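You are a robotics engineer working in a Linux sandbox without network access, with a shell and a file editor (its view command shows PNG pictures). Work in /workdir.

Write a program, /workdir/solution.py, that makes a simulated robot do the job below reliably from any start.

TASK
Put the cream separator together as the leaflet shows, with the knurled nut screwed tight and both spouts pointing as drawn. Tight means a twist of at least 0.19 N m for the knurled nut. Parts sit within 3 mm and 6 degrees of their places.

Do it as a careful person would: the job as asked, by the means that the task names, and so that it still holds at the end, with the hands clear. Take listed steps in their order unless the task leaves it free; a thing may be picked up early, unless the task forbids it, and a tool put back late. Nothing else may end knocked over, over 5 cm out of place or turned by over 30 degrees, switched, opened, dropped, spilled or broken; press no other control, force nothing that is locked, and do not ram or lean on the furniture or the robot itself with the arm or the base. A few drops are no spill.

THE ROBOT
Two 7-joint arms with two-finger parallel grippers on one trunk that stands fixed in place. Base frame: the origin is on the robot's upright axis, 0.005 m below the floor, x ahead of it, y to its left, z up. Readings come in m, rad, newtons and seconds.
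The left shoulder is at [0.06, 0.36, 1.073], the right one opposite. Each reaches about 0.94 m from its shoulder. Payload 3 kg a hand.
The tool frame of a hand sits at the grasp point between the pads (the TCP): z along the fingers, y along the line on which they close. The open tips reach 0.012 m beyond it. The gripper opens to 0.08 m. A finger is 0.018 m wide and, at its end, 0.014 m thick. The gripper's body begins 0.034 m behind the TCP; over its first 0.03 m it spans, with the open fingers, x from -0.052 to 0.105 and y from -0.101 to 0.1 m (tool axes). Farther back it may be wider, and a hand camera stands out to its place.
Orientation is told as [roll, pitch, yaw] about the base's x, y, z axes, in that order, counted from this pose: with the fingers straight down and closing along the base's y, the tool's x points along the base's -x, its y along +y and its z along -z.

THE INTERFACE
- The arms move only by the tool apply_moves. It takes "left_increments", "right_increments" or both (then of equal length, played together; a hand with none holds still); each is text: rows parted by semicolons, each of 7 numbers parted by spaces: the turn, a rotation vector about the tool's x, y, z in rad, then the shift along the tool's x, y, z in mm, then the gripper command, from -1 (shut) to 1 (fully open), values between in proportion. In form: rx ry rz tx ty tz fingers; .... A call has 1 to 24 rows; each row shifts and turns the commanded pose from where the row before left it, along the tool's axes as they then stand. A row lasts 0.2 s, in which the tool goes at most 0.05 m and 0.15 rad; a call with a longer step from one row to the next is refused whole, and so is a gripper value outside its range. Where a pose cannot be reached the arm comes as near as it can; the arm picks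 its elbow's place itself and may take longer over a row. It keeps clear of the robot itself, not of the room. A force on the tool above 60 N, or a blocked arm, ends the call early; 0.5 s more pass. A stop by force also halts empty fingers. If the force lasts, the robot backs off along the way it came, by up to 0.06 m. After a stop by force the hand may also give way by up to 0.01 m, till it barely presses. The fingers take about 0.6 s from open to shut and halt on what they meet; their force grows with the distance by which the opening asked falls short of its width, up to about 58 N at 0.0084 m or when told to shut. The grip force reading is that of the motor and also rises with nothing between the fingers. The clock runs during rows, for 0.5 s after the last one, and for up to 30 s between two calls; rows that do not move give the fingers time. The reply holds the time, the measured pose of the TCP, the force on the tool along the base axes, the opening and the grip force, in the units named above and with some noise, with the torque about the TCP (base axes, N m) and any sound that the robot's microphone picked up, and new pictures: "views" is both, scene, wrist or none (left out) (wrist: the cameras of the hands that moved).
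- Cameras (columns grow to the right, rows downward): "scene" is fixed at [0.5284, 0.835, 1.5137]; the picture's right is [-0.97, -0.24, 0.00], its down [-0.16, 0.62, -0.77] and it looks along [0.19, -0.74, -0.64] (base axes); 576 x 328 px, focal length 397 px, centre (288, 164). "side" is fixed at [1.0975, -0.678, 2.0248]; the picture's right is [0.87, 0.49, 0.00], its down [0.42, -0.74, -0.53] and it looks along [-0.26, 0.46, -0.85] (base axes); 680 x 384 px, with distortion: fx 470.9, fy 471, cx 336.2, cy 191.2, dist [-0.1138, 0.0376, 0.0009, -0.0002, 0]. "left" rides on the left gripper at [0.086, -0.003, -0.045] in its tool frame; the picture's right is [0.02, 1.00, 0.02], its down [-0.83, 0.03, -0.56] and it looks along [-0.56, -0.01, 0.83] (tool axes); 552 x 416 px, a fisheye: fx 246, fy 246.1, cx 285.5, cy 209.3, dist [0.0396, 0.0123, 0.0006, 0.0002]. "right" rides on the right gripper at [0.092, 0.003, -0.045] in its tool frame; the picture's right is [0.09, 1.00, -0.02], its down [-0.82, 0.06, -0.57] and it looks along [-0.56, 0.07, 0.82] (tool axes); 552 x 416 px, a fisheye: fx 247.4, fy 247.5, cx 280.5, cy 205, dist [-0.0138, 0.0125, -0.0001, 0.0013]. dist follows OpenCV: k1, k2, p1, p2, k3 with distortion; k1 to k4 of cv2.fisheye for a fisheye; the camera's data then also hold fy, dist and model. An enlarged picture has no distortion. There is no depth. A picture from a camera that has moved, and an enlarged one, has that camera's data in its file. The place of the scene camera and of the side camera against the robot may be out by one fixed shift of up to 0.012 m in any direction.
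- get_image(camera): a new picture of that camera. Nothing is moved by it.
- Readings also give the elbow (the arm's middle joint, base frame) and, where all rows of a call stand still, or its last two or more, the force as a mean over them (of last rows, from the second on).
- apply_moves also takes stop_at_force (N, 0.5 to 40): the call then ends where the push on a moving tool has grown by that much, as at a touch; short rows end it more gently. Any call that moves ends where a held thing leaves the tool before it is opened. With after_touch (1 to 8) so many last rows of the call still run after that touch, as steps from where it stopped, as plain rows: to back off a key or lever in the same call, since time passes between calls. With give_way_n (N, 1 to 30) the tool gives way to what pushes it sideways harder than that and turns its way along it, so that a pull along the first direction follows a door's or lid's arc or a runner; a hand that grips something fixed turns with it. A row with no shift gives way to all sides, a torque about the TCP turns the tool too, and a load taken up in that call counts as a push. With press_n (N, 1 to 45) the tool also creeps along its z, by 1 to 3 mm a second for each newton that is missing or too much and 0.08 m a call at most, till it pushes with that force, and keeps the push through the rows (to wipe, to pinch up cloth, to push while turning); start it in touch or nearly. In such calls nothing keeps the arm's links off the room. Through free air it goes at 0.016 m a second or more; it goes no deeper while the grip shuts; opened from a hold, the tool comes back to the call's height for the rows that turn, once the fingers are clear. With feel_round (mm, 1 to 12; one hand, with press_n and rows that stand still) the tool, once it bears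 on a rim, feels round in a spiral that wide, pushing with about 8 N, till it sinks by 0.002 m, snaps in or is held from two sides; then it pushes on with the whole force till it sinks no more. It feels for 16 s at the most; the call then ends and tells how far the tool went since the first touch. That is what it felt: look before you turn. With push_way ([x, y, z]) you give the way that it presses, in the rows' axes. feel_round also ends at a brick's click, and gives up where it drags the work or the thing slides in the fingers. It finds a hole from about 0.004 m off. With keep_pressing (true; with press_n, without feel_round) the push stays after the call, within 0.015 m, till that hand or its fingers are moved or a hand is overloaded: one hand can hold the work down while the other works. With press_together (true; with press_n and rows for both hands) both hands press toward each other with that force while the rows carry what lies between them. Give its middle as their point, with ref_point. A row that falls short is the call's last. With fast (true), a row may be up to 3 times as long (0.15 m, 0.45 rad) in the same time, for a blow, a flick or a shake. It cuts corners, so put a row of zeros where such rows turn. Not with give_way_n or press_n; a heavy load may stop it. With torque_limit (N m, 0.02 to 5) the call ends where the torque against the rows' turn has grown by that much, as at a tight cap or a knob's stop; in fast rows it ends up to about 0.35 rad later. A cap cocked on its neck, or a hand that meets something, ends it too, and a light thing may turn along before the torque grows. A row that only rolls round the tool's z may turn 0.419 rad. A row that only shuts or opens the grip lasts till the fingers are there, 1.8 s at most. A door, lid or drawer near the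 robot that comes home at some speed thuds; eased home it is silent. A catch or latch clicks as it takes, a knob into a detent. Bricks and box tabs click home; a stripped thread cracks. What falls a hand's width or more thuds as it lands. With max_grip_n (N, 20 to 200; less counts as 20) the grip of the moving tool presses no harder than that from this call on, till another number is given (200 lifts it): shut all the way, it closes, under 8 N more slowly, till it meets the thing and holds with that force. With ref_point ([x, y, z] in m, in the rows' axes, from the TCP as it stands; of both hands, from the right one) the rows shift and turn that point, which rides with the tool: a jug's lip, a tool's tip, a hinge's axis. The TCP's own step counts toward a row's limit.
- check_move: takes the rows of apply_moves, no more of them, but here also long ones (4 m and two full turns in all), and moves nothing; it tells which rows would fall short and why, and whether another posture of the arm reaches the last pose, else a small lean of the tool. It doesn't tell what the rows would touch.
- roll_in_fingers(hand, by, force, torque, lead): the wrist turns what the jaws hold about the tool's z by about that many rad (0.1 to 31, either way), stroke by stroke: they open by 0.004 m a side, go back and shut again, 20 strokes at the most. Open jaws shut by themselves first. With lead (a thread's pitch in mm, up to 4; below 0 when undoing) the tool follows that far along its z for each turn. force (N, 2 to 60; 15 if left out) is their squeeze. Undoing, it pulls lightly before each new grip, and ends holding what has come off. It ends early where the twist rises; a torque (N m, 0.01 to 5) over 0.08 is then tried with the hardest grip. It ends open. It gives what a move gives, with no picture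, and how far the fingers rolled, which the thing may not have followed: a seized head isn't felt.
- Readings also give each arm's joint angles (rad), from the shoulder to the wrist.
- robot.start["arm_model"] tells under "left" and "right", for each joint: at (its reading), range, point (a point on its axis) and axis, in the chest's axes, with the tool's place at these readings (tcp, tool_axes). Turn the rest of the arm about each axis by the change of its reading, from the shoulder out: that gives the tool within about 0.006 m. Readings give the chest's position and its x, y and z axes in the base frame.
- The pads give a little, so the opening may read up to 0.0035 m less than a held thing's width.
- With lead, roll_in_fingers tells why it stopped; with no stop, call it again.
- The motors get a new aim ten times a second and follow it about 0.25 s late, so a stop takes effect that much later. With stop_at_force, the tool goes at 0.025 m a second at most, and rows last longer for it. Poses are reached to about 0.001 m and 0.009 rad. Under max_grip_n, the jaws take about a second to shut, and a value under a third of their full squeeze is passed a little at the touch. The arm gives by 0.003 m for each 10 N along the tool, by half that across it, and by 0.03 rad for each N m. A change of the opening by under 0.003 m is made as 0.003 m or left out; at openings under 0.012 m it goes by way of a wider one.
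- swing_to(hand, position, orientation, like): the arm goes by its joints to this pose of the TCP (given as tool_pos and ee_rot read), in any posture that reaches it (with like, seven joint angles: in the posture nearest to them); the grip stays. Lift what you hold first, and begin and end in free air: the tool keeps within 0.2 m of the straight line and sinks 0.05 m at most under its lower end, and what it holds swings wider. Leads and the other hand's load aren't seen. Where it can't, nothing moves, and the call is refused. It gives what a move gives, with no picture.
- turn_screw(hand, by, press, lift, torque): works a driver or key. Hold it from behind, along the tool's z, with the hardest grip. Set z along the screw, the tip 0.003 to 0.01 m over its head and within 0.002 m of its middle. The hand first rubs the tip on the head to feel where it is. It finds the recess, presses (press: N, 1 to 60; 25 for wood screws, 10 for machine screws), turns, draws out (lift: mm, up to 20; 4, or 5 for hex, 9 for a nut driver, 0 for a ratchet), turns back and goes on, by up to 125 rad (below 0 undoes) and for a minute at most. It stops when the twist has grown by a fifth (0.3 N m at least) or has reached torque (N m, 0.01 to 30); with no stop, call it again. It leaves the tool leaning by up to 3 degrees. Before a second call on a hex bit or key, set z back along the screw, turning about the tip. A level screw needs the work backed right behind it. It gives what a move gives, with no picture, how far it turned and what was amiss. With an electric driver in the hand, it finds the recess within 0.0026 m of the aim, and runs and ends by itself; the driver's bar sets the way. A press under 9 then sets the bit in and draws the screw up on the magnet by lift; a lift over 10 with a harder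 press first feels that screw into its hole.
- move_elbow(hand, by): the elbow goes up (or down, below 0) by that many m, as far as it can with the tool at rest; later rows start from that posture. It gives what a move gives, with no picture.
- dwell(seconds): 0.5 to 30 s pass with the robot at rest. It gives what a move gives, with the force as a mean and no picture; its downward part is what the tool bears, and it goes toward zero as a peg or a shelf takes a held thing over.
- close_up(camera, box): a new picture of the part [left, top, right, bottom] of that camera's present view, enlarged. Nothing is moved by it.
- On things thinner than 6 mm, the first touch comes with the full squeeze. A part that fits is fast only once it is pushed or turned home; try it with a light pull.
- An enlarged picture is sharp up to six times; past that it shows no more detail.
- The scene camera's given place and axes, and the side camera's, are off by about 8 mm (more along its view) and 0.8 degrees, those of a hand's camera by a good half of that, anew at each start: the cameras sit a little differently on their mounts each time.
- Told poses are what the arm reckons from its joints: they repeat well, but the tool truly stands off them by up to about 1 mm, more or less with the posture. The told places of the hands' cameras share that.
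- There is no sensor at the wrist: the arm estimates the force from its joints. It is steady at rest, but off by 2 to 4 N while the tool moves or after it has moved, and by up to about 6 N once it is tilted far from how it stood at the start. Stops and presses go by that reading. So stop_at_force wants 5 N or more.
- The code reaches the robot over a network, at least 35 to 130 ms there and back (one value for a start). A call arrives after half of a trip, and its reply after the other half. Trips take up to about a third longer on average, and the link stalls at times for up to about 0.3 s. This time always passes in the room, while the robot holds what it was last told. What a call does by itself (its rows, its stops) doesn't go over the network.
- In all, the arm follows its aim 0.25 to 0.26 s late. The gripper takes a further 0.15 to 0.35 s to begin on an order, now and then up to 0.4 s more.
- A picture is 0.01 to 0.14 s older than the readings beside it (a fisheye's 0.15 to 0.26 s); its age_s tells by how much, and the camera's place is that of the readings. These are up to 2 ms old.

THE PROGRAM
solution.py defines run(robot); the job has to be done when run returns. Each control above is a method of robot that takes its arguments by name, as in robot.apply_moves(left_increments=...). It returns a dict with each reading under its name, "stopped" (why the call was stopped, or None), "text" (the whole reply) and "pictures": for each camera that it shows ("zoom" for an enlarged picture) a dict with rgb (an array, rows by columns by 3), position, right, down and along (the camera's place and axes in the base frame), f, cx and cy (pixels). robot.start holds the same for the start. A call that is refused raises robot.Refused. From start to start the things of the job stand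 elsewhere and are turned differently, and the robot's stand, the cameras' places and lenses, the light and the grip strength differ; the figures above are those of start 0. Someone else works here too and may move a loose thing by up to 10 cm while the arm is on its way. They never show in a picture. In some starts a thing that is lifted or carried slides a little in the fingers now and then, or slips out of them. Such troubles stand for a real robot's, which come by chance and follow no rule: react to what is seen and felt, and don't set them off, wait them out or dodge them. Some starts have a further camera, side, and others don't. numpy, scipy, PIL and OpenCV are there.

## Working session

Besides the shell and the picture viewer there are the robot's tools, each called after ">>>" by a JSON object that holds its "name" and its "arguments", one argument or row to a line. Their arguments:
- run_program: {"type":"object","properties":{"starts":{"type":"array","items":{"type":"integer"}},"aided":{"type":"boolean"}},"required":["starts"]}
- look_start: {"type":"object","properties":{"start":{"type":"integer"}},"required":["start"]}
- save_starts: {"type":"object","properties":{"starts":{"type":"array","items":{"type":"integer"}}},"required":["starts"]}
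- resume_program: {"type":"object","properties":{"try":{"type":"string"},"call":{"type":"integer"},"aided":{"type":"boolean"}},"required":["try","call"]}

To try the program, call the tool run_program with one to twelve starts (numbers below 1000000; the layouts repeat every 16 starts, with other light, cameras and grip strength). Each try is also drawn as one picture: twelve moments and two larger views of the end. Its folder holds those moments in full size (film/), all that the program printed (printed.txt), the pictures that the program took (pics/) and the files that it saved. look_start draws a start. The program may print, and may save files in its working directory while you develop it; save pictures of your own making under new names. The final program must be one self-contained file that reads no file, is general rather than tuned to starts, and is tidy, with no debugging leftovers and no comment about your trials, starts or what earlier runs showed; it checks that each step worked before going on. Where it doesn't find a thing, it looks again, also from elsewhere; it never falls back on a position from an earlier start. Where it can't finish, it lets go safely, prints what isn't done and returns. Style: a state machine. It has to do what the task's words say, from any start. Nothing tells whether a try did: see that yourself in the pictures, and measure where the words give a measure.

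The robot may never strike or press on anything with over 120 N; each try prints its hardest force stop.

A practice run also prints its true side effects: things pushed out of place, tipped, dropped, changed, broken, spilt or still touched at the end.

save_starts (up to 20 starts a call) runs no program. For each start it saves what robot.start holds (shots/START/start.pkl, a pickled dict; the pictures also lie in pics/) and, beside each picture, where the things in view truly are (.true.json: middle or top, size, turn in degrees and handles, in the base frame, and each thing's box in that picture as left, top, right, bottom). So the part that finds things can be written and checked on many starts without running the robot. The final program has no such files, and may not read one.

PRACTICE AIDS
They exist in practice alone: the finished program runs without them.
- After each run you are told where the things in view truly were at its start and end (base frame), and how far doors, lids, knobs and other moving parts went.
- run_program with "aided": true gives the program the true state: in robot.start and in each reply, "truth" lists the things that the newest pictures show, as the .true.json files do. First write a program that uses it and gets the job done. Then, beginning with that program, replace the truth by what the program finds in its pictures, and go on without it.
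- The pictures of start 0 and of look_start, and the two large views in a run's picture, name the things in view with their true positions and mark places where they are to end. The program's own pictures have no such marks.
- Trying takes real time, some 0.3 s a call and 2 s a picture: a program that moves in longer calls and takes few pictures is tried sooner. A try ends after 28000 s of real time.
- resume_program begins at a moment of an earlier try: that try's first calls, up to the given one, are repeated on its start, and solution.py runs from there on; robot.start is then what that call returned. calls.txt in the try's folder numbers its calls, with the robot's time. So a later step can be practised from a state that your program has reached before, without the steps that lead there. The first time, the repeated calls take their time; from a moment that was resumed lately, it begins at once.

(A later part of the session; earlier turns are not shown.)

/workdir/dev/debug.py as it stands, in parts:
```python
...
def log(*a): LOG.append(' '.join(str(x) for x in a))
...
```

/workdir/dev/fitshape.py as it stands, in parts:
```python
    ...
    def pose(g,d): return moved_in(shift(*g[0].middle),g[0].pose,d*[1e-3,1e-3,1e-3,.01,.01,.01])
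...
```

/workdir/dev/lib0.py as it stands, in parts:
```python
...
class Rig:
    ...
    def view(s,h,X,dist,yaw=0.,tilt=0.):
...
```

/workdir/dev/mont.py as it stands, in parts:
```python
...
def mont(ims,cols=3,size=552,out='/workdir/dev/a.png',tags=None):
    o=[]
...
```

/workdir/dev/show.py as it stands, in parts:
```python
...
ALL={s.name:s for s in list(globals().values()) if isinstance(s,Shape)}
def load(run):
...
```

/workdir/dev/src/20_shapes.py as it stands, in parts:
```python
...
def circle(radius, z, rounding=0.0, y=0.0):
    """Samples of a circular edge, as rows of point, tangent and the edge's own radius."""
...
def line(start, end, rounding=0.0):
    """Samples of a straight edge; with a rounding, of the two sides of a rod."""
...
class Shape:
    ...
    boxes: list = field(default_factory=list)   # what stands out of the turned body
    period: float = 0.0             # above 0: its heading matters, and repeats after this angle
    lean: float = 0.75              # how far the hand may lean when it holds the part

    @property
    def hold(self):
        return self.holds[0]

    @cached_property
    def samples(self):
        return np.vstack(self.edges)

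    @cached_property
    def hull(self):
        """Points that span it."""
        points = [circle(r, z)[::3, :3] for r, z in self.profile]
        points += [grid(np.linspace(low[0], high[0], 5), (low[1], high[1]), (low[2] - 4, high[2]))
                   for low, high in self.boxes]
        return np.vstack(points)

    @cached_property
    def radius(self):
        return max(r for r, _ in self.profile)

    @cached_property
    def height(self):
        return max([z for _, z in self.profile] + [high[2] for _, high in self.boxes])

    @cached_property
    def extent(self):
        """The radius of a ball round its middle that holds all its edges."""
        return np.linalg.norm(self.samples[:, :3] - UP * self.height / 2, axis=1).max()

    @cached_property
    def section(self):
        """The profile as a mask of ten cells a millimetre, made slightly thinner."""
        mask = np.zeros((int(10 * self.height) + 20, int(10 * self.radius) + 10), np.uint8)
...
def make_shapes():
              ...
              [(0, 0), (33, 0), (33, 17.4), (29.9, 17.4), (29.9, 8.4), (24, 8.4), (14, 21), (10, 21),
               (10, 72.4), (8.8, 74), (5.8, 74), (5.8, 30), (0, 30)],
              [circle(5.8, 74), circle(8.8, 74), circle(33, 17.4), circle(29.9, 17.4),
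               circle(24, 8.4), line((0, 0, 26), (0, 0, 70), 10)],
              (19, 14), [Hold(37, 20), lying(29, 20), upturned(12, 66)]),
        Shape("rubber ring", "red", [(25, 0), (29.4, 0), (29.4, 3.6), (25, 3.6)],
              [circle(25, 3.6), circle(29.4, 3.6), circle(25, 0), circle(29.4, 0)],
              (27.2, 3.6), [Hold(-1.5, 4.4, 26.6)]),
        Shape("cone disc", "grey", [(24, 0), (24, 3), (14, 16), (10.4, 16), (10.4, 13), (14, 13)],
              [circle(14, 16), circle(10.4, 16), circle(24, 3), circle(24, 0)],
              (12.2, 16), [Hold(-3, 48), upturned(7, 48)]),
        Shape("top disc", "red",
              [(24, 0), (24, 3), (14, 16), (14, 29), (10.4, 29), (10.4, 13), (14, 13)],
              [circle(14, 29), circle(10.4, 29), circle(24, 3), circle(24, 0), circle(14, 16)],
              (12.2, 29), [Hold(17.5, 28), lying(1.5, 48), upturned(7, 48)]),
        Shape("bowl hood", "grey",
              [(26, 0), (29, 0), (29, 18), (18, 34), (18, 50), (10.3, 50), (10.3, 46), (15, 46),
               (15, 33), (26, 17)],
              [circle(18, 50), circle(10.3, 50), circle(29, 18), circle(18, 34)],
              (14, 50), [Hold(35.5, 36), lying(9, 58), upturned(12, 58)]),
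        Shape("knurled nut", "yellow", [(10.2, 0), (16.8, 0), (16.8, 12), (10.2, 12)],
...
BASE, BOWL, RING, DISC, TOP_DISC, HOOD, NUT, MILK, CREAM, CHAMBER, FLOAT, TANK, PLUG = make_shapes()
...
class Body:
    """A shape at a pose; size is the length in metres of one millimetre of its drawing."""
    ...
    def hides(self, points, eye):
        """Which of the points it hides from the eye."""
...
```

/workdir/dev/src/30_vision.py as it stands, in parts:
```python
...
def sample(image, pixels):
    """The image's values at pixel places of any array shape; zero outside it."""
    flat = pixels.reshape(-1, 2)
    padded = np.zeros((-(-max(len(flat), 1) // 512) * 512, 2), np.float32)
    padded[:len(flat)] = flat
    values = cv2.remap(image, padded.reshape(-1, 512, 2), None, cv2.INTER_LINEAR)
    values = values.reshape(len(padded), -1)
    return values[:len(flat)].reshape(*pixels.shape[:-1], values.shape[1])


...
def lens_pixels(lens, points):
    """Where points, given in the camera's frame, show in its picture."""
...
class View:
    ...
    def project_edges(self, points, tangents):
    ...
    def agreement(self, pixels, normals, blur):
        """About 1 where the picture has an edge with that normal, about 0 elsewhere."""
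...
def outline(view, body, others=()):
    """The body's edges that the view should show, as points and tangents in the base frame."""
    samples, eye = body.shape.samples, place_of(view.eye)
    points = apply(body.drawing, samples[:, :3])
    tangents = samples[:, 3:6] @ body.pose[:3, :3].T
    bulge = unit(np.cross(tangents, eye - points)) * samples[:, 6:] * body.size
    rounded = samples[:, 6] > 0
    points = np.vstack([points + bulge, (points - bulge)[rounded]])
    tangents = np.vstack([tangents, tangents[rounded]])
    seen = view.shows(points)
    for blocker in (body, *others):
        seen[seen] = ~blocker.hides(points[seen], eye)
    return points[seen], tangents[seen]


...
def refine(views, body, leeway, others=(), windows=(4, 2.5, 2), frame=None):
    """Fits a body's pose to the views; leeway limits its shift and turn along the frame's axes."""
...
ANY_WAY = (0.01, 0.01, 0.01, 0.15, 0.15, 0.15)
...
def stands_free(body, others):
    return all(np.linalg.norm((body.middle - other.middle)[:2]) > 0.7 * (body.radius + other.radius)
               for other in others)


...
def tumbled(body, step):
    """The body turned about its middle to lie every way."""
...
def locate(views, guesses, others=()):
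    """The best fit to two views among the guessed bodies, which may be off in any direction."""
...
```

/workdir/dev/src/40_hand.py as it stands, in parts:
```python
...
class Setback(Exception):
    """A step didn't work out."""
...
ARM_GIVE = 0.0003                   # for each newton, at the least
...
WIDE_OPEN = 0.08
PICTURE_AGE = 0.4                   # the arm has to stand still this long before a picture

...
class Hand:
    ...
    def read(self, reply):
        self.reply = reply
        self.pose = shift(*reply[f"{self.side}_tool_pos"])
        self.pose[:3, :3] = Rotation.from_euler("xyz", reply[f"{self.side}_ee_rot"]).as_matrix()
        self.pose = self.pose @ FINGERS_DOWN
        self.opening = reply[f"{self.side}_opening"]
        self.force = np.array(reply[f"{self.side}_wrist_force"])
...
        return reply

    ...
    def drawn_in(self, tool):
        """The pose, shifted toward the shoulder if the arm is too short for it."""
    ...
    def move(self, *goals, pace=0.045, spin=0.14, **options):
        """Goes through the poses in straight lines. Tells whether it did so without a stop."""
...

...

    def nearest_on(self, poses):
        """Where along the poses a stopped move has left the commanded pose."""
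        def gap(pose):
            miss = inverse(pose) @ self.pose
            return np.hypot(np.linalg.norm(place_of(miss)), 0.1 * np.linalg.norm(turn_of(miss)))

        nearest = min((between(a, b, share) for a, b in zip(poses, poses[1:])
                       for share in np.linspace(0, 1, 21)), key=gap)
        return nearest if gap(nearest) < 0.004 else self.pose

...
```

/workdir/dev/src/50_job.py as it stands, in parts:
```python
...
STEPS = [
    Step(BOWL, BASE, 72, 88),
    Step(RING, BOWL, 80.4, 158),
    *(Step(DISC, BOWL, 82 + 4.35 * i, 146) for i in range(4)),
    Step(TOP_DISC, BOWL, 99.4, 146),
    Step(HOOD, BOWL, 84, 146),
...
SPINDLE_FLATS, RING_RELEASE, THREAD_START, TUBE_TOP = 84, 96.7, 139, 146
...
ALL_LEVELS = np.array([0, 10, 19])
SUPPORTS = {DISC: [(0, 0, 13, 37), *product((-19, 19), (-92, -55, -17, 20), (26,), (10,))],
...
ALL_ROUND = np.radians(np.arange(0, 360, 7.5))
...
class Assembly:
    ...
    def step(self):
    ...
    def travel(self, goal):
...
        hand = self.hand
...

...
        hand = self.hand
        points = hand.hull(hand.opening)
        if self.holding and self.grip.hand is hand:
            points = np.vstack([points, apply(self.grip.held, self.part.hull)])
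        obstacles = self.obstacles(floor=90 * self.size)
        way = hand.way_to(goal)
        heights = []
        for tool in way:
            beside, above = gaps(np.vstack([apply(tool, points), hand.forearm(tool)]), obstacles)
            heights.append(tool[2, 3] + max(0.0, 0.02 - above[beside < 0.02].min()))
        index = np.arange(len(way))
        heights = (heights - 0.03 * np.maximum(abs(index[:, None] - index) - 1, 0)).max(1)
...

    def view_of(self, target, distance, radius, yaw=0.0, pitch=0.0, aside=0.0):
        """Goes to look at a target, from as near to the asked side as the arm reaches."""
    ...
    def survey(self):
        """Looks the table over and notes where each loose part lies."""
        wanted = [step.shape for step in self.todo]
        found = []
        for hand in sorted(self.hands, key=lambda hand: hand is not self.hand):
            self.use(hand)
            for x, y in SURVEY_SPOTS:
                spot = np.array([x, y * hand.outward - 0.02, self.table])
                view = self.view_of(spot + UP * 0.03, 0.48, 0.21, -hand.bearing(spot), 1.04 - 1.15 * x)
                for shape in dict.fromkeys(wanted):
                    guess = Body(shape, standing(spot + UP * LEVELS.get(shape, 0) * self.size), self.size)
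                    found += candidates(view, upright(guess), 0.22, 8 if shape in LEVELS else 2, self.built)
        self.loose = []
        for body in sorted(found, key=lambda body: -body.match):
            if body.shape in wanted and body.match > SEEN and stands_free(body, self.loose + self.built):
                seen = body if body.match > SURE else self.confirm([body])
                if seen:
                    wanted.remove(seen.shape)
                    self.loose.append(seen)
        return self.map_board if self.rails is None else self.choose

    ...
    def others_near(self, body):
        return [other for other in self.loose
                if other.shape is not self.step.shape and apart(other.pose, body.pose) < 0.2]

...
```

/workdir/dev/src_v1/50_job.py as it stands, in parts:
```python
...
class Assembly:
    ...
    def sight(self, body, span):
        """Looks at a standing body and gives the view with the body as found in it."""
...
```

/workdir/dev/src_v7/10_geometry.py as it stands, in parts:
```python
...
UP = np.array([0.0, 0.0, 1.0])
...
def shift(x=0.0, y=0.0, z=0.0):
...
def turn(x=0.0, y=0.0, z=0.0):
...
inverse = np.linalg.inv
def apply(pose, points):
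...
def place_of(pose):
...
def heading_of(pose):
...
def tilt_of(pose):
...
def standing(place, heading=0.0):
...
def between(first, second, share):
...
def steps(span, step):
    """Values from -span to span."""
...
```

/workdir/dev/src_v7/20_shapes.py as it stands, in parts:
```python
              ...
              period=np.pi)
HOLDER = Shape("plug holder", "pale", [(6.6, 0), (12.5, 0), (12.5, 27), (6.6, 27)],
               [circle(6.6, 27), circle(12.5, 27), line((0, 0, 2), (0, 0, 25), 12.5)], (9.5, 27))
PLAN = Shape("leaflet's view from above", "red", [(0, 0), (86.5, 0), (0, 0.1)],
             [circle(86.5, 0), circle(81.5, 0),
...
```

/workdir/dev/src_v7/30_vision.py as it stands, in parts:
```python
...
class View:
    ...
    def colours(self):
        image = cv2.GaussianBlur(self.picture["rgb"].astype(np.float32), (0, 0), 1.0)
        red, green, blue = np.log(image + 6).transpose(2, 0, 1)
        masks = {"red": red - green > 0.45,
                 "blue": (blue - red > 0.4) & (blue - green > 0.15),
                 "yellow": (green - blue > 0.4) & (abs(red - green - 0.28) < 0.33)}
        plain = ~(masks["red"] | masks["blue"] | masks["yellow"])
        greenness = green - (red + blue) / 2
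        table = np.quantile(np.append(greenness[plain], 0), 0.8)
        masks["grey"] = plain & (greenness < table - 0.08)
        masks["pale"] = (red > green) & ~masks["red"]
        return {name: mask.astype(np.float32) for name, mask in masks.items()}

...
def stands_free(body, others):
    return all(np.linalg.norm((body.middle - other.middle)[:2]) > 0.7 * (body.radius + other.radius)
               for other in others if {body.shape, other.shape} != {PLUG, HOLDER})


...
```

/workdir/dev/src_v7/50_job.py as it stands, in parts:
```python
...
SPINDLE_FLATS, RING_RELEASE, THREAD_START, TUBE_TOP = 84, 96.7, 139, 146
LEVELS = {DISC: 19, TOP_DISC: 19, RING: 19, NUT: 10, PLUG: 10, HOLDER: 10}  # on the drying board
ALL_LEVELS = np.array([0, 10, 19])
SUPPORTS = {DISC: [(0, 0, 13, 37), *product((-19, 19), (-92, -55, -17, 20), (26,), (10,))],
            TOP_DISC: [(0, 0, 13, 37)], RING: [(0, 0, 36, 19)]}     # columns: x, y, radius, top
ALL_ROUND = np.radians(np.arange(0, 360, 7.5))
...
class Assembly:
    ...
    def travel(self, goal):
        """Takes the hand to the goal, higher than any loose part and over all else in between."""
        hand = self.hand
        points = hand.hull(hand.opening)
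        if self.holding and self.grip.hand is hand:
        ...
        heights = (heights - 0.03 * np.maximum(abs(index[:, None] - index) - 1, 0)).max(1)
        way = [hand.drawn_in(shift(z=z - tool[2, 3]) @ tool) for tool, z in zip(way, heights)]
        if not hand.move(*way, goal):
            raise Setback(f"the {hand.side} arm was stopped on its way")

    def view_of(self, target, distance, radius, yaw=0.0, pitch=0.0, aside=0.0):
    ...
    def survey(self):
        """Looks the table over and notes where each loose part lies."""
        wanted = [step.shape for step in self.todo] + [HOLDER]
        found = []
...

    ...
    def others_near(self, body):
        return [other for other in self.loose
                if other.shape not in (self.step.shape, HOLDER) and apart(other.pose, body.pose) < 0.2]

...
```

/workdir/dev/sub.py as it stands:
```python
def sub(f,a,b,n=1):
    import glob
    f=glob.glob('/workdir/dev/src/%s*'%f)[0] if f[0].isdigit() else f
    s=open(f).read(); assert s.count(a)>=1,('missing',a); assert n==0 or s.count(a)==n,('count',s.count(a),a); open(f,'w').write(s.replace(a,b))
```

```bash
cd /workdir/dev; python3 - <<'E'
from sub import sub
sub('20','''HOLDER = Shape("plug holder", "pale", [(6.6, 0), (12.5, 0), (12.5, 27), (6.6, 27)],
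               [circle(6.6, 27), circle(12.5, 27), line((0, 0, 2), (0, 0, 25), 12.5)], (9.5, 27))
''','')
sub('30','''        masks["pale"] = (red > green) & ~masks["red"]
''','')
sub('30','''               for other in others if {body.shape, other.shape} != {PLUG, HOLDER})''','''               for other in others)''')
sub('50','''LEVELS = {DISC: 19, TOP_DISC: 19, RING: 19, NUT: 10, PLUG: 10, HOLDER: 10}  # on the drying board''','''LEVELS = {DISC: 19, TOP_DISC: 19, RING: 19, NUT: 10, PLUG: 10}      # on the drying board''')
sub('50','''            TOP_DISC: [(0, 0, 13, 37)], RING: [(0, 0, 36, 19)]}     # columns: x, y, radius, top''','''            TOP_DISC: [(0, 0, 13, 37), (-225, 0, 13, 37)],
            RING: [(0, 0, 36, 19)]}                                 # columns: x, y, radius, top''')
sub('50',"[step.shape for step in self.todo] + [HOLDER]","[step.shape for step in self.todo]")
sub('50',"if other.shape not in (self.step.shape, HOLDER) and","if other.shape is not self.step.shape and")
sub('50','''        """Takes the hand to the goal, higher than any loose part and over all else in between."""
        hand = self.hand
        points''','''        """Takes the hand to the goal; by way of its rest, if the shoulder has to be unwound."""
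        hand = self.hand
        if hand.wound_up and not self.holding:
            hand.move(*self.way_over(hand.rest))
            if hand.pose[2, 3] > self.table + 0.35:
                hand.unwind()
        if not hand.move(*self.way_over(goal)):
            raise Setback(f"the {hand.side} arm didn't get there ({hand.reply['stopped'] or 'out of reach'})")

    def way_over(self, goal):
        """Poses up to the goal that lie higher than any loose part and clear all else in between."""
        hand = self.hand
        points''')
sub('50','''        way = [hand.drawn_in(shift(z=z - tool[2, 3]) @ tool) for tool, z in zip(way, heights)]
        if not hand.move(*way, goal):
            raise Setback(f"the {hand.side} arm was stopped on its way")
''','''        return [hand.drawn_in(shift(z=z - tool[2, 3]) @ tool) for tool, z in zip(way, heights)] + [goal]
''')
sub('40','''        self.force = np.array(reply[f"{self.side}_wrist_force"])
''','''        self.force = np.array(reply[f"{self.side}_wrist_force"])
        self.wound_up = abs(reply[f"{self.side}_joint angles"][2]) > 0.9
''')
sub('40','''    def nearest_on(self, poses):''','''    def unwind(self):
        """Long travel turns the first and third joints against each other; this turns them back."""
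        self.read(self.robot.swing_to(hand=self.side, position=place_of(self.rest).tolist(),
                                      orientation=[0.0, 0.0, 0.0], like=REST_POSTURE))
        self.aim = self.pose if self.reply["stopped"] else self.rest

    def nearest_on(self, poses):''')
sub('40','''WIDE_OPEN = 0.08
''','''REST_POSTURE = [-0.4, -0.5, 0.0, 2.3, 0.0, 1.3, -0.4]
WIDE_OPEN = 0.08
''')
E
cat > drops.py <<'E'
import sys,glob,re
for f in sorted(glob.glob(f'/workdir/runs/{sys.argv[1]}*/log.txt')):
    L=open(f).read().split('\n'); idx=[i for i,l in enumerate(L) if 'PRINT DROP' in l or ('left the tool' in l and 'rubber' not in l)]
    print(f.split('/')[3])
    for a,b in zip(idx,idx[1:]+[len(L)]):
        seg=L[a:b]; st=[l for l in seg if l.startswith('@')]
        if not st: continue
        loc=[re.sub(' +',' ',l) for l in seg if re.match(r' +[a-z ]+ \[.*TRUE',l) and ' '.join(st[0].split()[4:-1]) in l]
        fails=sum(l.startswith('PRINT') for l in seg)-2
        print(' ',st[0].split()[0],'-',st[-1].split()[0],' '.join(st[0].split()[4:-1]),'setb',fails,'FAIL' if any('PRINT FAIL' in l for l in seg) else 'ok','HO' if any('hand_over' in l for l in st) else '', re.sub(r'^ [a-z ]+| yaw \S+| z .*| h\S+','',loc[0]).replace('TRUE-seen','T') if loc else '')
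E
python3 drops.py 054
```

```text
054_start43
  @148 - @207 bowl bottom setb 15 FAIL  [657.7 24.7 864.2] t0.3 m0.72 T [ -74.6 -15.8 -115.1] tilt 0
054_start44
  @92 - @153 bowl bottom setb 0 ok  [ 814.2 -135.2 748.4] t0.0 m0.74 T [0.8 0.2 0.4] tilt 0
  @157 - @357 rubber ring setb 3 ok  [707.1 -89.4 824.9] t0.0 m0.74 T [ -75.1 -132.6 -66.6] tilt None
  @361 - @459 cone disc setb 2 ok  [ 614.3 -187.7 748.1] t0.0 m0.80 T [0.7 0.7 0.3] tilt 0
  @463 - @509 cone disc setb 0 ok  [ 665.8 -149.8 907.3] t0.1 m0.85 T [ 42.2 60.8 -79.9] tilt 0
  @513 - @564 cone disc setb 1 ok  [ 579. -201.2 748.5] t0.0 m0.82 T [ 1. 0.2 -0.1] tilt 0
  @568 - @619 top disc setb 0 ok  [ 690.3 -286.1 748.3] t0.0 m0.85 T [ 0.7 0.1 -0.1] tilt 0
  @623 - @986 bowl hood setb 7 FAIL  [ 652.1 -345.6 778. ] t122.1 m0.52 T [157.9 549.1 6.7] tilt 111
  @990 - @1029 milk spout setb 0 ok  [689.5 195.6 748.9] t0.0 m0.77 T [ 0.2 0.8 -0.7] tilt 0
  @1033 - @1143 cream spout setb 3 ok  [ 732.6 -303.7 748.6] t0.0 m0.78 T [-0.1 1.1 0.3] tilt 0
  @1147 - @1206 float chamber setb 0 ok HO [879.7 141.6 792.3] t179.1 m0.74 T [ 0.3 0. -0.4] tilt 180
  @1210 - @1255 float setb 0 ok  [671.5 79.7 748.3] t0.0 m0.77 T [0.5 0.3 0.4] tilt 0
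  @1259 - @1300 milk tank setb 0 ok  [781.5 102.6 749.4] t0.0 m0.66 T [ 0.5 0.4 -0.5] tilt 0
  @1304 - @1567 tap plug setb 7 FAIL  [ 685.2 -322. 759.5] t93.9 m0.67 T [0.1 0.3 0.2] tilt 94
054_start45
  @123 - @167 bowl bottom setb 0 ok  [ 919.1 -229.4 745.7] t0.0 m0.70 T [ 0.9 -0.6 1.1] tilt 0
  @171 - @615 rubber ring setb 7 FAIL  [705.3 -87.1 827.4] t0.0 m0.70 T [ -16.3 -118.9 -68.2] tilt None
  @619 - @679 cone disc setb 0 ok HO 
  @683 - @699 cone disc setb 0 ok  [ 679.6 -127.9 915.6] t0.2 m0.86 T [ 26.4 40.9 -85.7] tilt 0
  @703 - @805 cone disc setb 3 ok HO [ 606.2 -264.8 768.9] t157.4 m0.56 T [-1. -5.2 11.5] tilt 23
  @809 - @861 cone disc setb 0 ok  [ 611.1 -248.8 756.9] t0.0 m0.71 T [-0.1 -0.2 0. ] tilt 0
  @865 - @1241 top disc setb 7 FAIL  [ 716.8 -134.5 912.6] t0.3 m0.77 T [ 87.3 -176.5 -163.2] tilt 113
  @1245 - @1347 bowl hood setb 7 FAIL  [662.7 -69.3 914.2] t0.3 m0.80 T [-332.5 -396.8 -907.3] tilt 111
  @1351 - @1393 milk spout setb 0 ok  [695.8 179.4 746.6] t0.0 m0.77 T [-0.1 -0.2 0.3] tilt 0
  @1397 - @1473 cream spout setb 2 ok  [ 812.4 -299.6 761. ] t5.2 m0.54 T [-0.4 0.4 -3.4] tilt 10
  @1477 - @1654 float chamber setb 11 FAIL HO [909.6 -77.9 740.3] t57.5 m0.57 T [ -9. 188.7 17.3] tilt 180
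  @1658 - @1695 milk tank setb 0 ok  [824.4 219.8 747.6] t0.0 m0.74 T [ 0.6 -0.8 -0.8] tilt 0
  @1699 - @1768 tap plug setb 6 FAIL HO [ 671.1 -322.9 764.3] t98.1 m0.63 T [ 0.3 -0.1 0.5] tilt 98
054_start46
  @94 - @462 bowl bottom setb 8 FAIL  [1078.8 -138.1 815. ] t165.4 m0.55 T [-745.8 148.6 -747.1] tilt 0
  @466 - @506 milk spout setb 0 ok  [692.5 100.3 735.5] t0.0 m0.78 T [-0.1 -1.4 -0.6] tilt 0
  @510 - @549 cream spout setb 0 ok  [ 781.3 -442.4 734.8] t0.0 m0.73 T [-0.4 -0.3 0.1] tilt 0
  @553 - @718 float chamber setb 7 FAIL  [743.9 -99. 903.1] t0.4 m0.80 T [ 199. 199.1 -131.2] tilt 55
054_start47
  @89 - @225 bowl bottom setb 7 FAIL  [1030.4 -83.2 746.4] t0.0 m0.76 T [ 0.6 1.2 -0.7] tilt 0
  @229 - @246 milk spout setb 7 FAIL  [758.6 -81. 873.8] t0.2 m0.76 T [ 77.3 -216.5 -127.6] tilt 0
054_start48
  @94 - @347 bowl bottom setb 7 FAIL  [1021.8 247.5 797. ] t148.0 m0.54 T [-1222.3 476.7 -723.7] tilt 0
  @351 - @390 milk spout setb 0 ok  [614.3 343.1 744.9] t0.0 m0.77 T [-0.5 -1.3 0.2] tilt 0
  @394 - @446 cream spout setb 6 FAIL  [ 867.3 -218.8 763.1] t18.2 m0.75 T [ 0.8 -1.1 -0.6] tilt 18
```

```bash
cd /workdir/dev; cat > snap.py <<'E'
"""from snap import * ; job,state=snap(run,call)"""
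import io,types
from show import *
np.set_printoptions(suppress=True,precision=1,linewidth=200)
class FakeRobot:
    class Refused(Exception): pass
def snap(run,n):
    S=pickle.load(open(f'/workdir/runs/{run}/snaps.pkl','rb')); import show
    class U(pickle.Unpickler):
        def persistent_load(s,k): return ALL.get(k[1],NUT) if k[0]=='shape' else STEPS[k[1]] if k[0]=='step' else FakeRobot if k[0]=='spy' else np.zeros(k[1],np.uint8) if k[0]=='arr' else getattr(show,k[1])
    job,name,_=U(io.BytesIO(S[n])).load(); return job,name
def desc(b): return '%s %s h%.0f t%.0f m%.2f' % (b.shape.name, b.middle * 1e3, np.degrees(heading_of(b.pose)), np.degrees(tilt_of(b.pose)), b.match)
E
grep -B3 -A3 -m1 "chamber can't be reached" ../runs/054_start44/log.txt | tr -s ' ' | cut -c1-160;  grep -B3 -A3 -m1 "chamber can't be reached" ../runs/054_start45/log.txt | tr -s ' ' | cut -c1-160; grep -B4 -m1 "disc can't be reached" ../runs/054_start44/log.txt | tr -s ' ' | cut -c1-160; grep "grip float chamber" ../runs/054_start4[45]/log.txt; grep -h "arm is stretched" ../runs/05*/log.txt | tr -s ' ' | cut -c1-90 | head
```

```text
 locate#1067 194 first 0.79 float chamber [462.2 6.5 824.1] h82.0 t80.2 m0.51 TRUE-seen [366.4 0.4 -57.8] yaw -91.0 tilt 0 z [0.748, 0.792]
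 float chamber [462.2 6.5 824.1] h82.0 t80.2 m0.51 TRUE-seen [366.4 0.4 -57.8] yaw -91.0 tilt 0 z [0.748, 0.792]
@1067 t2606 r2780 choose float chamber right
PRINT choose: the float chamber can't be reached
@1067 t2606 r2780 recover float chamber right
 #1068 {'stop_at_force': 25} [ 415. 16.2 1042.5] F [2.3, 0.9, 0.8] Tz -0.08 o 0.08 0.0 
@1068 t2615 r2784 look_for float chamber right
 locate#1500 194 first 0.44 float chamber [909.6 -77.9 740.3] h85.2 t57.5 m0.57 TRUE-seen [ -9. 188.7 17.3] yaw -21.0 tilt 180 z [0.747, 0.793]
 float chamber [909.6 -77.9 740.3] h85.2 t57.5 m0.57 TRUE-seen [ -9. 188.7 17.3] yaw -21.0 tilt 180 z [0.747, 0.793]
@1500 t3781 r3799 choose float chamber right
PRINT choose: the float chamber can't be reached
@1500 t3781 r3802 recover float chamber right
 #1501 {'stop_at_force': 25} [ 836.7 -79.2 1038.5] F [0.2, -0.6, -1.6] Tz -0.13 o 0.0799 0.1 
@1501 t3794 r3810 look_for float chamber right
 #541 {'stop_at_force': 25} [707.4 -90. 906.3] F [2.3, -0.1, 1.8] Tz -0.08 o 0.0583 0.0 
@541 t1108 r1196 check cone disc right
 fit#543 1 cone disc [707.2 -89.8 836.2] h7.6 t1.1 m0.84 TRUE-seen [0.7 0.8 0.1] yaw 111.0 tilt 1 z [0.836, 0.852]
@543 t1109 r1199 choose cone disc right
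PRINT choose: the cone disc can't be reached
../runs/054_start44/log.txt:    grip float chamber left yaw -112 lean 0.10 reach 0.003 room 0.025
../runs/054_start44/log.txt:    grip float chamber left yaw 82 lean 0.02 reach 0.003 room 0.020
../runs/054_start45/log.txt:    grip float chamber left yaw -117 lean 0.00 reach 0.012 room 0.032
../runs/054_start45/log.txt:    grip float chamber left yaw 53 lean 0.30 reach 0.006 room 0.032
```

```bash
cd /workdir/dev; cat > t15.py <<'E'
# best recorded views of fallen parts, cropped round the truth
from snap import *
out=[];tags=[];seen={}
for run in ['054_start44','054_start45','054_start46','054_start48']:
    for r in load(run):
        if 'file' not in r: continue
        for t in r['truth']:
            if t['name'] in ALL and ((t.get('tilt') or 0)>12 or t['name']=='rubber ring' and t['centre'][2]<r['table']+0.014) and t['centre'][2]<r['table']+0.07 and t['centre'][2]>0.5:
                eye=r['tool']@r['mount']; c=apply(inverse(eye),t['centre']); p=lens_pixels(r['picture'],c); R=ALL[t['name']].extent*1.2e-3*r['picture']['f']/np.linalg.norm(c)
                key=(run,t['name'],round((t.get('tilt') or 0)/15))
                if c[2]>0 and R*0.8<p[0]<520-R*0.8 and R*0.8<p[1]<520-R*0.8 and np.linalg.norm(c)<seen.get(key,[9])[0]: seen[key]=(np.linalg.norm(c),r,p,R,t)
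for key,(d,r,p,R,t) in seen.items():
    im=cv2.imread(r['file']); im=cv2.getRectSubPix(im,(int(2*R),int(2*R)),tuple(map(float,p)))
    out.append(im[::-1,::-1].copy()); tags.append('%s #%d t%s d%.2f'%(key[0][-2:],r['n'],t.get('tilt'),d))
print(len(out),cv2.imread(r['file']).shape); mont(out,5,300,tags=tags)
E
python3 t15.py
```

```text
14 (552, 552, 3)
```

View /workdir/dev/a.png

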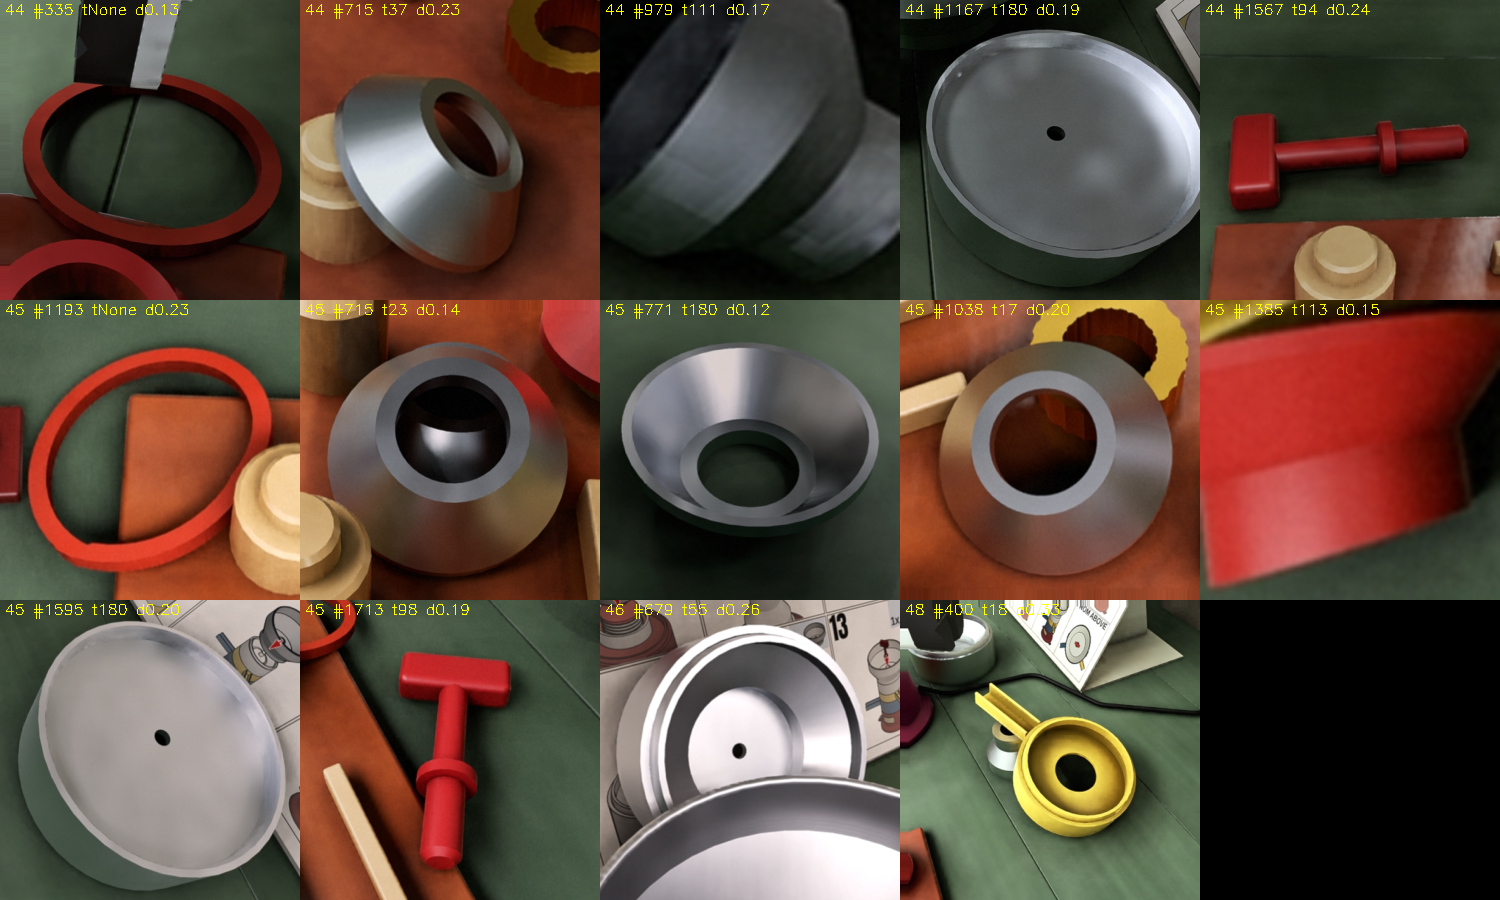

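```bash
cd /workdir/dev; python3 - <<'E'
import glob,pickle,numpy as np,os,re
n=0
for d in sorted(glob.glob('/workdir/runs/0[345]*')):
    if not os.path.exists(d+'/views.pkl'): continue
    try: V=pickle.load(open(d+'/views.pkl','rb'))
    except Exception: continue
    if len(V)<70 or V[0]['n']>10 or '054' in d: continue
    n+=1; first={}; last={}; rep=set(); appr={}
    for r in V:
        if r['state']=='approach' and r['part']: appr.setdefault(r['part'][0],r['n'])
    taken={}
    for r in V:
        if r['state'] in('line_up','check') and r['part']: taken.setdefault(r['part'][0],r['n'])
        for t in r['truth']:
            k=t['name']
            if 'centre' not in t or k in('cone disc','leaflet','drying board') or k in taken or k in rep: continue
            c=np.array(t['centre']); first.setdefault(k,c)
            if np.linalg.norm(c-first[k])>0.008: print(d[-11:],k,'moved',((c-first[k])*1e3).round(),'last seen in place',last[k],'seen moved',r['n'],r['state'],'first approach',appr.get(k)); rep.add(k)
            else: last[k]=r['n']
print(n)
E
```

```text
/032_start4 float chamber moved [116.  37.   0.] last seen in place 138 seen moved 147 look_for first approach 136
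034_start18 bowl bottom moved [29. 43.  0.] last seen in place 65 seen moved 67 approach first approach 65
034_start18 top disc moved [-98. 292. -20.] last seen in place 99 seen moved 111 approach first approach 97
034_start18 rubber ring moved [  7. -27.   0.] last seen in place 113 seen moved 126 look_for first approach 111
034_start18 tap plug moved [ 48.  46. -42.] last seen in place 113 seen moved 126 look_for first approach 247
034_start18 knurled nut moved [  1. -20.   0.] last seen in place 113 seen moved 126 look_for first approach None
034_start24 top disc moved [-72. 184. -21.] last seen in place 92 seen moved 103 approach first approach 90
034_start24 rubber ring moved [  0. -30.   0.] last seen in place 105 seen moved 116 look_for first approach 103
034_start24 tap plug moved [ -1.  26. -35.] last seen in place 105 seen moved 116 look_for first approach None
034_start24 knurled nut moved [ -3. -22.   0.] last seen in place 105 seen moved 116 look_for first approach None
047_start29 bowl bottom moved [-15.   3.   0.] last seen in place 84 seen moved 96 look_for first approach 82
047_start29 bowl hood moved [-13.   7.   0.] last seen in place 139 seen moved 148 look_for first approach 220
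047_start29 milk spout moved [12. -4.  0.] last seen in place 337 seen moved 348 look_for first approach 335
047_start29 cream spout moved [-117.  142.    1.] last seen in place 372 seen moved 383 look_for first approach 370
047_start32 milk tank moved [45. 72.  0.] last seen in place 468 seen moved 470 approach first approach 468
047_start36 milk spout moved [ 42. -63.   0.] last seen in place 286 seen moved 288 approach first approach 286
047_start37 milk tank moved [ -51. -224.    0.] last seen in place 372 seen moved 382 look_for first approach 370
051_start29 float moved [-35.  87.   0.] last seen in place 323 seen moved 336 approach first approach 321
052_start34 float moved [ 97. 127.   0.] last seen in place 325 seen moved 339 approach first approach 323
052_start39 float moved [ 171. -293.    0.] last seen in place 278 seen moved 289 approach first approach 276
052_start40 milk tank moved [ 53. -31.   0.] last seen in place 407 seen moved 409 approach first approach 407
052_start42 float chamber moved [14. -9.  0.] last seen in place 379 seen moved 391 look_for first approach 377
35
```

```bash
cd /workdir/dev; python3 - <<'E'
from sub import sub
sub('20','''    @cached_property
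    def hull(self):
        """Points that span it."""''','''    @cached_property
    def underside(self):
        """The circular edges that don't show while it stands."""
        known = KDTree(np.c_[np.hypot(*self.samples[:, :2].T), self.samples[:, 2]])
        return [circle(r, z) for r, z in self.profile
                if r and z < 15 and known.query((r, z))[0] > 1]

    def contour(self, eye):
        """The lines along which the turned body's surface bends out of an eye's sight."""
        lines = []
        for (r1, z1), (r2, z2) in zip(self.profile, self.profile[1:]):
            if r1 and abs(z2 - z1) > 8:
                cos = (r1 + (r2 - r1) * (eye[2] - z1) / (z2 - z1)) / np.hypot(eye[0], eye[1])
                for side in (-1, 1) if abs(cos) < 1 else ():
                    way = turn(z=np.arctan2(eye[1], eye[0]) + side * np.arccos(cos))
                    lines.append(line(*apply(way, [(r1, 0, z1), (r2, 0, z2)])))
        return lines

    @cached_property
    def hull(self):
        """Points that span it."""''')
sub('20','''        Shape("cone disc", "grey", [(24, 0), (24, 3), (14, 16), (10.4, 16), (10.4, 13), (14, 13)],''','''        Shape("cone disc", "grey",
              [(22.6, 0), (24, 0), (24, 3), (14, 16), (10.4, 16), (10.4, 13), (13.7, 13)],''')
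sub('20','''[(24, 0), (24, 3), (14, 16), (14, 29), (10.4, 29), (10.4, 13), (14, 13)],''','''[(22.6, 0), (24, 0), (24, 3), (14, 16), (14, 29), (10.4, 29), (10.4, 13), (13.7, 13)],''')
sub('30','''    samples, eye = body.shape.samples, place_of(view.eye)
''','''    shape, eye = body.shape, place_of(view.eye)
    samples = shape.samples
    if tilt_of(body.pose) > 0.5 and shape is not PLUG:
        samples = np.vstack([samples, *shape.underside, *shape.contour(apply(inverse(body.drawing), eye))])
''')
sub('30',"if tilt_of(body.pose) > 0.5 and shape is not PLUG:","if shape.holds and tilt_of(body.pose) > 0.5:")
E
cat > t16.py <<'E'
# benchmark of locate on recorded confirm pairs
from snap import *
import time
from multiprocessing import Pool
def one(a):
    run,r1,r2=a; f=r2['fits'][-1]; sh=ALL[f[0]]; vs=[view_of(r1),view_of(r2)]
    # the point both views aim at
    o=[place_of(v.eye) for v in vs]; d=[v.eye[:3,2] for v in vs]; t=np.linalg.lstsq(np.stack([d[0],-d[1]],1),o[1]-o[0],rcond=None)[0]; c=o[0]+t[0]*d[0]
    b=Body(sh,standing(c-UP*sh.height*f[2]/2),f[2]); t0=time.time()
    s=locate(vs,tumbled(b,0.26))
    T=[t for t in r1['truth']+r2['truth'] if t['name']==sh.name]
    t=min(T,key=lambda t:np.linalg.norm(np.array(t['centre'])-c)) if T else None
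    real=t and np.linalg.norm((np.array(t['centre'])-c))<0.025+0.03*('spout' in sh.name)
    return '%s %s #%d %s (was t%.0f m%.2f) off %.0f bottom %.0f'%('REAL' if real else 'fals',run[-2:],r2['n'],desc(s),np.degrees(tilt_of(f[1])),f[3],np.linalg.norm(s.middle-c)*1e3,(s.bottom-r1['table'])*1e3)+(' T %s t%s'%((np.array(t['centre'])-s.middle)*1e3,t.get('tilt')) if real else '')+' %.0fs'%(time.time()-t0)
jobs=[];seen=set()
for run in sys.argv[1:]:
    V=load(run)
    for r1,r2 in zip(V,V[1:]):
        if r1['state']==r2['state']=='look_for' and 'file' in r1 and 'file' in r2 and r1['fits'] and r2['fits'] and len(r1['fits'])==len(r2['fits'])==1 and np.allclose(r1['fits'][0][1],r2['fits'][0][1]):
            f=r1['fits'][0]; key=(run,f[0],*np.round(f[1][:2,3]/0.04))
            if key not in seen and f[3]>0.44: seen.add(key); jobs.append((run,r1,r2))
print(len(jobs))
with Pool(2) as p:
    for l in sorted(p.map(one,jobs)): print(' '.join(l.split()))
E
time OMP_NUM_THREADS=1 OPENBLAS_NUM_THREADS=1 python3 t16.py 054_start44 054_start45 054_start46 054_start48
```

```text
31
REAL 44 #1165 float chamber [879.8 142. 770.1] h1 t180 m0.65 (was t179 m0.74) off 10 bottom -0 T [ 0.2 0. -0.1] t180 8s
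REAL 44 #1326 tap plug [ 688.9 -283.3 756.8] h174 t94 m0.68 (was t94 m0.67) off 13 bottom 0 T [0.1 0.3 0.2] t94 6s
REAL 44 #287 rubber ring [ 630.8 -222.1 759.6] h169 t26 m0.52 (was t24 m0.53) off 1 bottom -2 T [1.2 0.1 0.4] tNone 3s
REAL 44 #331 rubber ring [ 633.5 -216.8 756.6] h158 t14 m0.48 (was t15 m0.48) off 6 bottom -0 T [ 1.5 0.8 -0.6] tNone 3s
REAL 45 #1509 float chamber [919.7 109.6 769.5] h-6 t180 m0.64 (was t180 m0.75) off 9 bottom -0 T [ 0.3 -0.6 0.5] t180 9s
REAL 45 #711 cone disc [ 605.6 -266.7 773.6] h-5 t23 m0.75 (was t157 m0.56) off 11 bottom 11 T [ 0.4 -0.3 -0.6] t23 4s
REAL 45 #753 cone disc [735.9 161.9 754.6] h-1 t180 m0.51 (was t178 m0.47) off 5 bottom -0 T [ 0.1 -0.9 0.4] t180 4s
REAL 48 #402 cream spout [ 869.6 -223.9 780.1] h108 t18 m0.74 (was t18 m0.75) off 4 bottom 0 T [-9.6 30.9 9.9] t18 14s
fals 44 #1067 float chamber [461. 12.3 784.3] h171 t58 m0.20 (was t80 m0.51) off 38 bottom -22 9s
fals 44 #1085 float chamber [470.3 45. 781. ] h171 t121 m0.21 (was t75 m0.60) off 40 bottom -23 9s
fals 44 #1104 float chamber [467. 12.3 770.4] h171 t118 m0.18 (was t74 m0.58) off 44 bottom -34 9s
fals 44 #221 rubber ring [ 600.6 -335.5 763.7] h77 t74 m0.24 (was t68 m0.45) off 13 bottom -12 3s
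fals 44 #681 bowl hood [1020.4 182.4 810.3] h102 t14 m0.44 (was t150 m0.45) off 26 bottom 32 6s
fals 44 #697 bowl hood [ 627.3 -337.9 775.1] h84 t60 m0.26 (was t122 m0.52) off 50 bottom -9 6s
fals 45 #1142 top disc [ 597.9 -339.7 765.6] h-154 t17 m0.39 (was t163 m0.53) off 4 bottom -2 4s
fals 45 #1500 float chamber [917.2 -74.6 768.6] h-98 t136 m0.21 (was t57 m0.57) off 47 bottom -31 9s
fals 45 #1711 tap plug [ 699.7 -293.8 758.5] h135 t98 m0.59 (was t98 m0.63) off 51 bottom 0 6s
fals 45 #468 rubber ring [634.2 -18.5 781.6] h85 t59 m0.29 (was t44 m0.84) off 25 bottom 9 3s
fals 45 #637 cone disc [ 633.4 -153.1 755.4] h0 t180 m0.50 (was t180 m0.71) off 4 bottom 1 4s
fals 45 #757 cone disc [823.9 94.2 730.4] h77 t73 m0.20 (was t106 m0.45) off 49 bottom -42 4s
fals 45 #918 top disc [ 619.1 -302.6 759.5] h-102 t117 m0.32 (was t107 m0.45) off 22 bottom -6 5s
fals 45 #939 top disc [660. -62.5 797.1] h-120 t135 m0.21 (was t60 m0.46) off 35 bottom 31 5s
fals 46 #120 bowl bottom [-964. -675.3 1487.2] h0 t0 m0.00 (was t165 m0.55) off 56 bottom 715 8s
fals 46 #288 bowl bottom [1201.4 -301.6 780.1] h82 t29 m0.19 (was t92 m0.49) off 23 bottom -3 7s
fals 46 #368 bowl bottom [ 842. -186.5 885.1] h0 t0 m0.00 (was t79 m0.46) off 15 bottom 113 2s
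fals 48 #115 bowl bottom [463.7 -10.7 808. ] h-83 t91 m0.11 (was t88 m0.45) off 35 bottom 30 7s
fals 48 #133 bowl bottom [1044.4 243. 789.9] h74 t107 m0.38 (was t148 m0.54) off 16 bottom 19 7s
fals 48 #239 bowl bottom [994. -23.6 792.9] h-101 t164 m0.33 (was t164 m0.61) off 32 bottom 10 7s
fals 48 #246 bowl bottom [678.6 118.5 933.4] h0 t0 m0.00 (was t161 m0.62) off 50 bottom 151 10s
fals 48 #253 bowl bottom [ 216. 299.7 1104.2] h0 t0 m0.00 (was t167 m0.63) off 55 bottom 322 8s
fals 48 #335 bowl bottom [1135.6 79.4 796. ] h16 t103 m0.24 (was t106 m0.51) off 21 bottom 23 7s
real	1m42.599s
user	3m14.075s
sys	0m0.885s
```

```bash
cd /workdir/dev; cat > t17.py <<'E'
from snap import *
for run,ns in (('054_start45',(751,753)),('054_start45',(635,637)),('054_start44',(1163,1165))):
    V=[r for r in load(run) if ns[0]-1<=r['n']<=ns[1] and r['state']=='look_for'][-2:]; vs=[view_of(r) for r in V]; f=V[-1]['fits'][-1]; sh=ALL[f[0]]
    b=refine(vs,Body(sh,f[1],f[2]),ANY_WAY); print(desc(b))
    for r,z in sh.profile:
        def sc(r,z):
            s=Shape('x','grey',[(0,0),(1,0),(0,.1)],[circle(r,z)],(0,0)); out=[]
            for v in vs:
                p,t=outline(v,Body(s,b.pose,b.size)); p0,_=outline(v,Body(Shape('x','grey',s.profile,[circle(R,Z)],(0,0)),b.pose,b.size))
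                if len(p)!=len(p0): continue
                k=~b.hides(p0,place_of(v.eye)); out+=list(v.agreement(*v.project_edges(p[k],t[k]),1))
            return np.mean(out) if out else 0,len(out)
        R,Z=r,z; m,n=sc(r,z)
        if n>10: print('  ',(r,z),n,'%.2f'%m,'best',max((round(sc(r+a,z+c)[0],2),round(r+a,1),round(z+c,1)) for a in steps(1.2,0.3) for c in steps(1.5,0.5)))
E
python3 t17.py | sed 's/np.float64//g;s/np.float32//g'
```

```text
cone disc [735.9 161.3 752.8] h1 t178 m0.33
   (22.6, 0) 98 0.20 best ((0.48), (22.6), (-1.5))
   (24, 0) 104 0.50 best ((0.5), (24.0), (0.0))
   (24, 3) 52 0.46 best ((0.46), (24.0), (3.0))
   (10.4, 16) 24 0.26 best ((0.59), (10.1), (14.5))
   (10.4, 13) 44 0.23 best ((0.35), (10.1), (14.5))
   (13.7, 13) 60 0.20 best ((0.32), (13.7), (11.5))
cone disc [ 633.4 -153.1  755.3] h2 t180 m0.50
   (22.6, 0) 98 0.17 best ((0.61), (22.3), (0.0))
   (24, 0) 104 0.78 best ((0.78), (24.0), (0.0))
   (24, 3) 51 0.60 best ((0.6), (24.0), (3.0))
   (10.4, 16) 26 0.37 best ((0.37), (10.4), (16.5))
   (10.4, 13) 44 0.53 best ((0.77), (10.4), (12.0))
   (13.7, 13) 60 0.50 best ((0.67), (14.0), (12.5))
float chamber [879.8 141.9 770.2] h-1 t180 m0.66
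   (54.5, 0) 144 0.61 best ((0.74), (54.8), (0.0))
   (57.5, 0) 144 0.84 best ((0.84), (57.5), (0.0))
   (57.5, 40) 61 0.86 best ((0.86), (57.5), (40.0))
   (3.8, 13) 16 0.24 best ((0.45), (2.6), (11.5))
   (3.8, 9) 40 0.87 best ((0.87), (3.8), (9.0))
   (54.5, 9) 85 0.23 best ((0.5), (54.5), (10.0))
```

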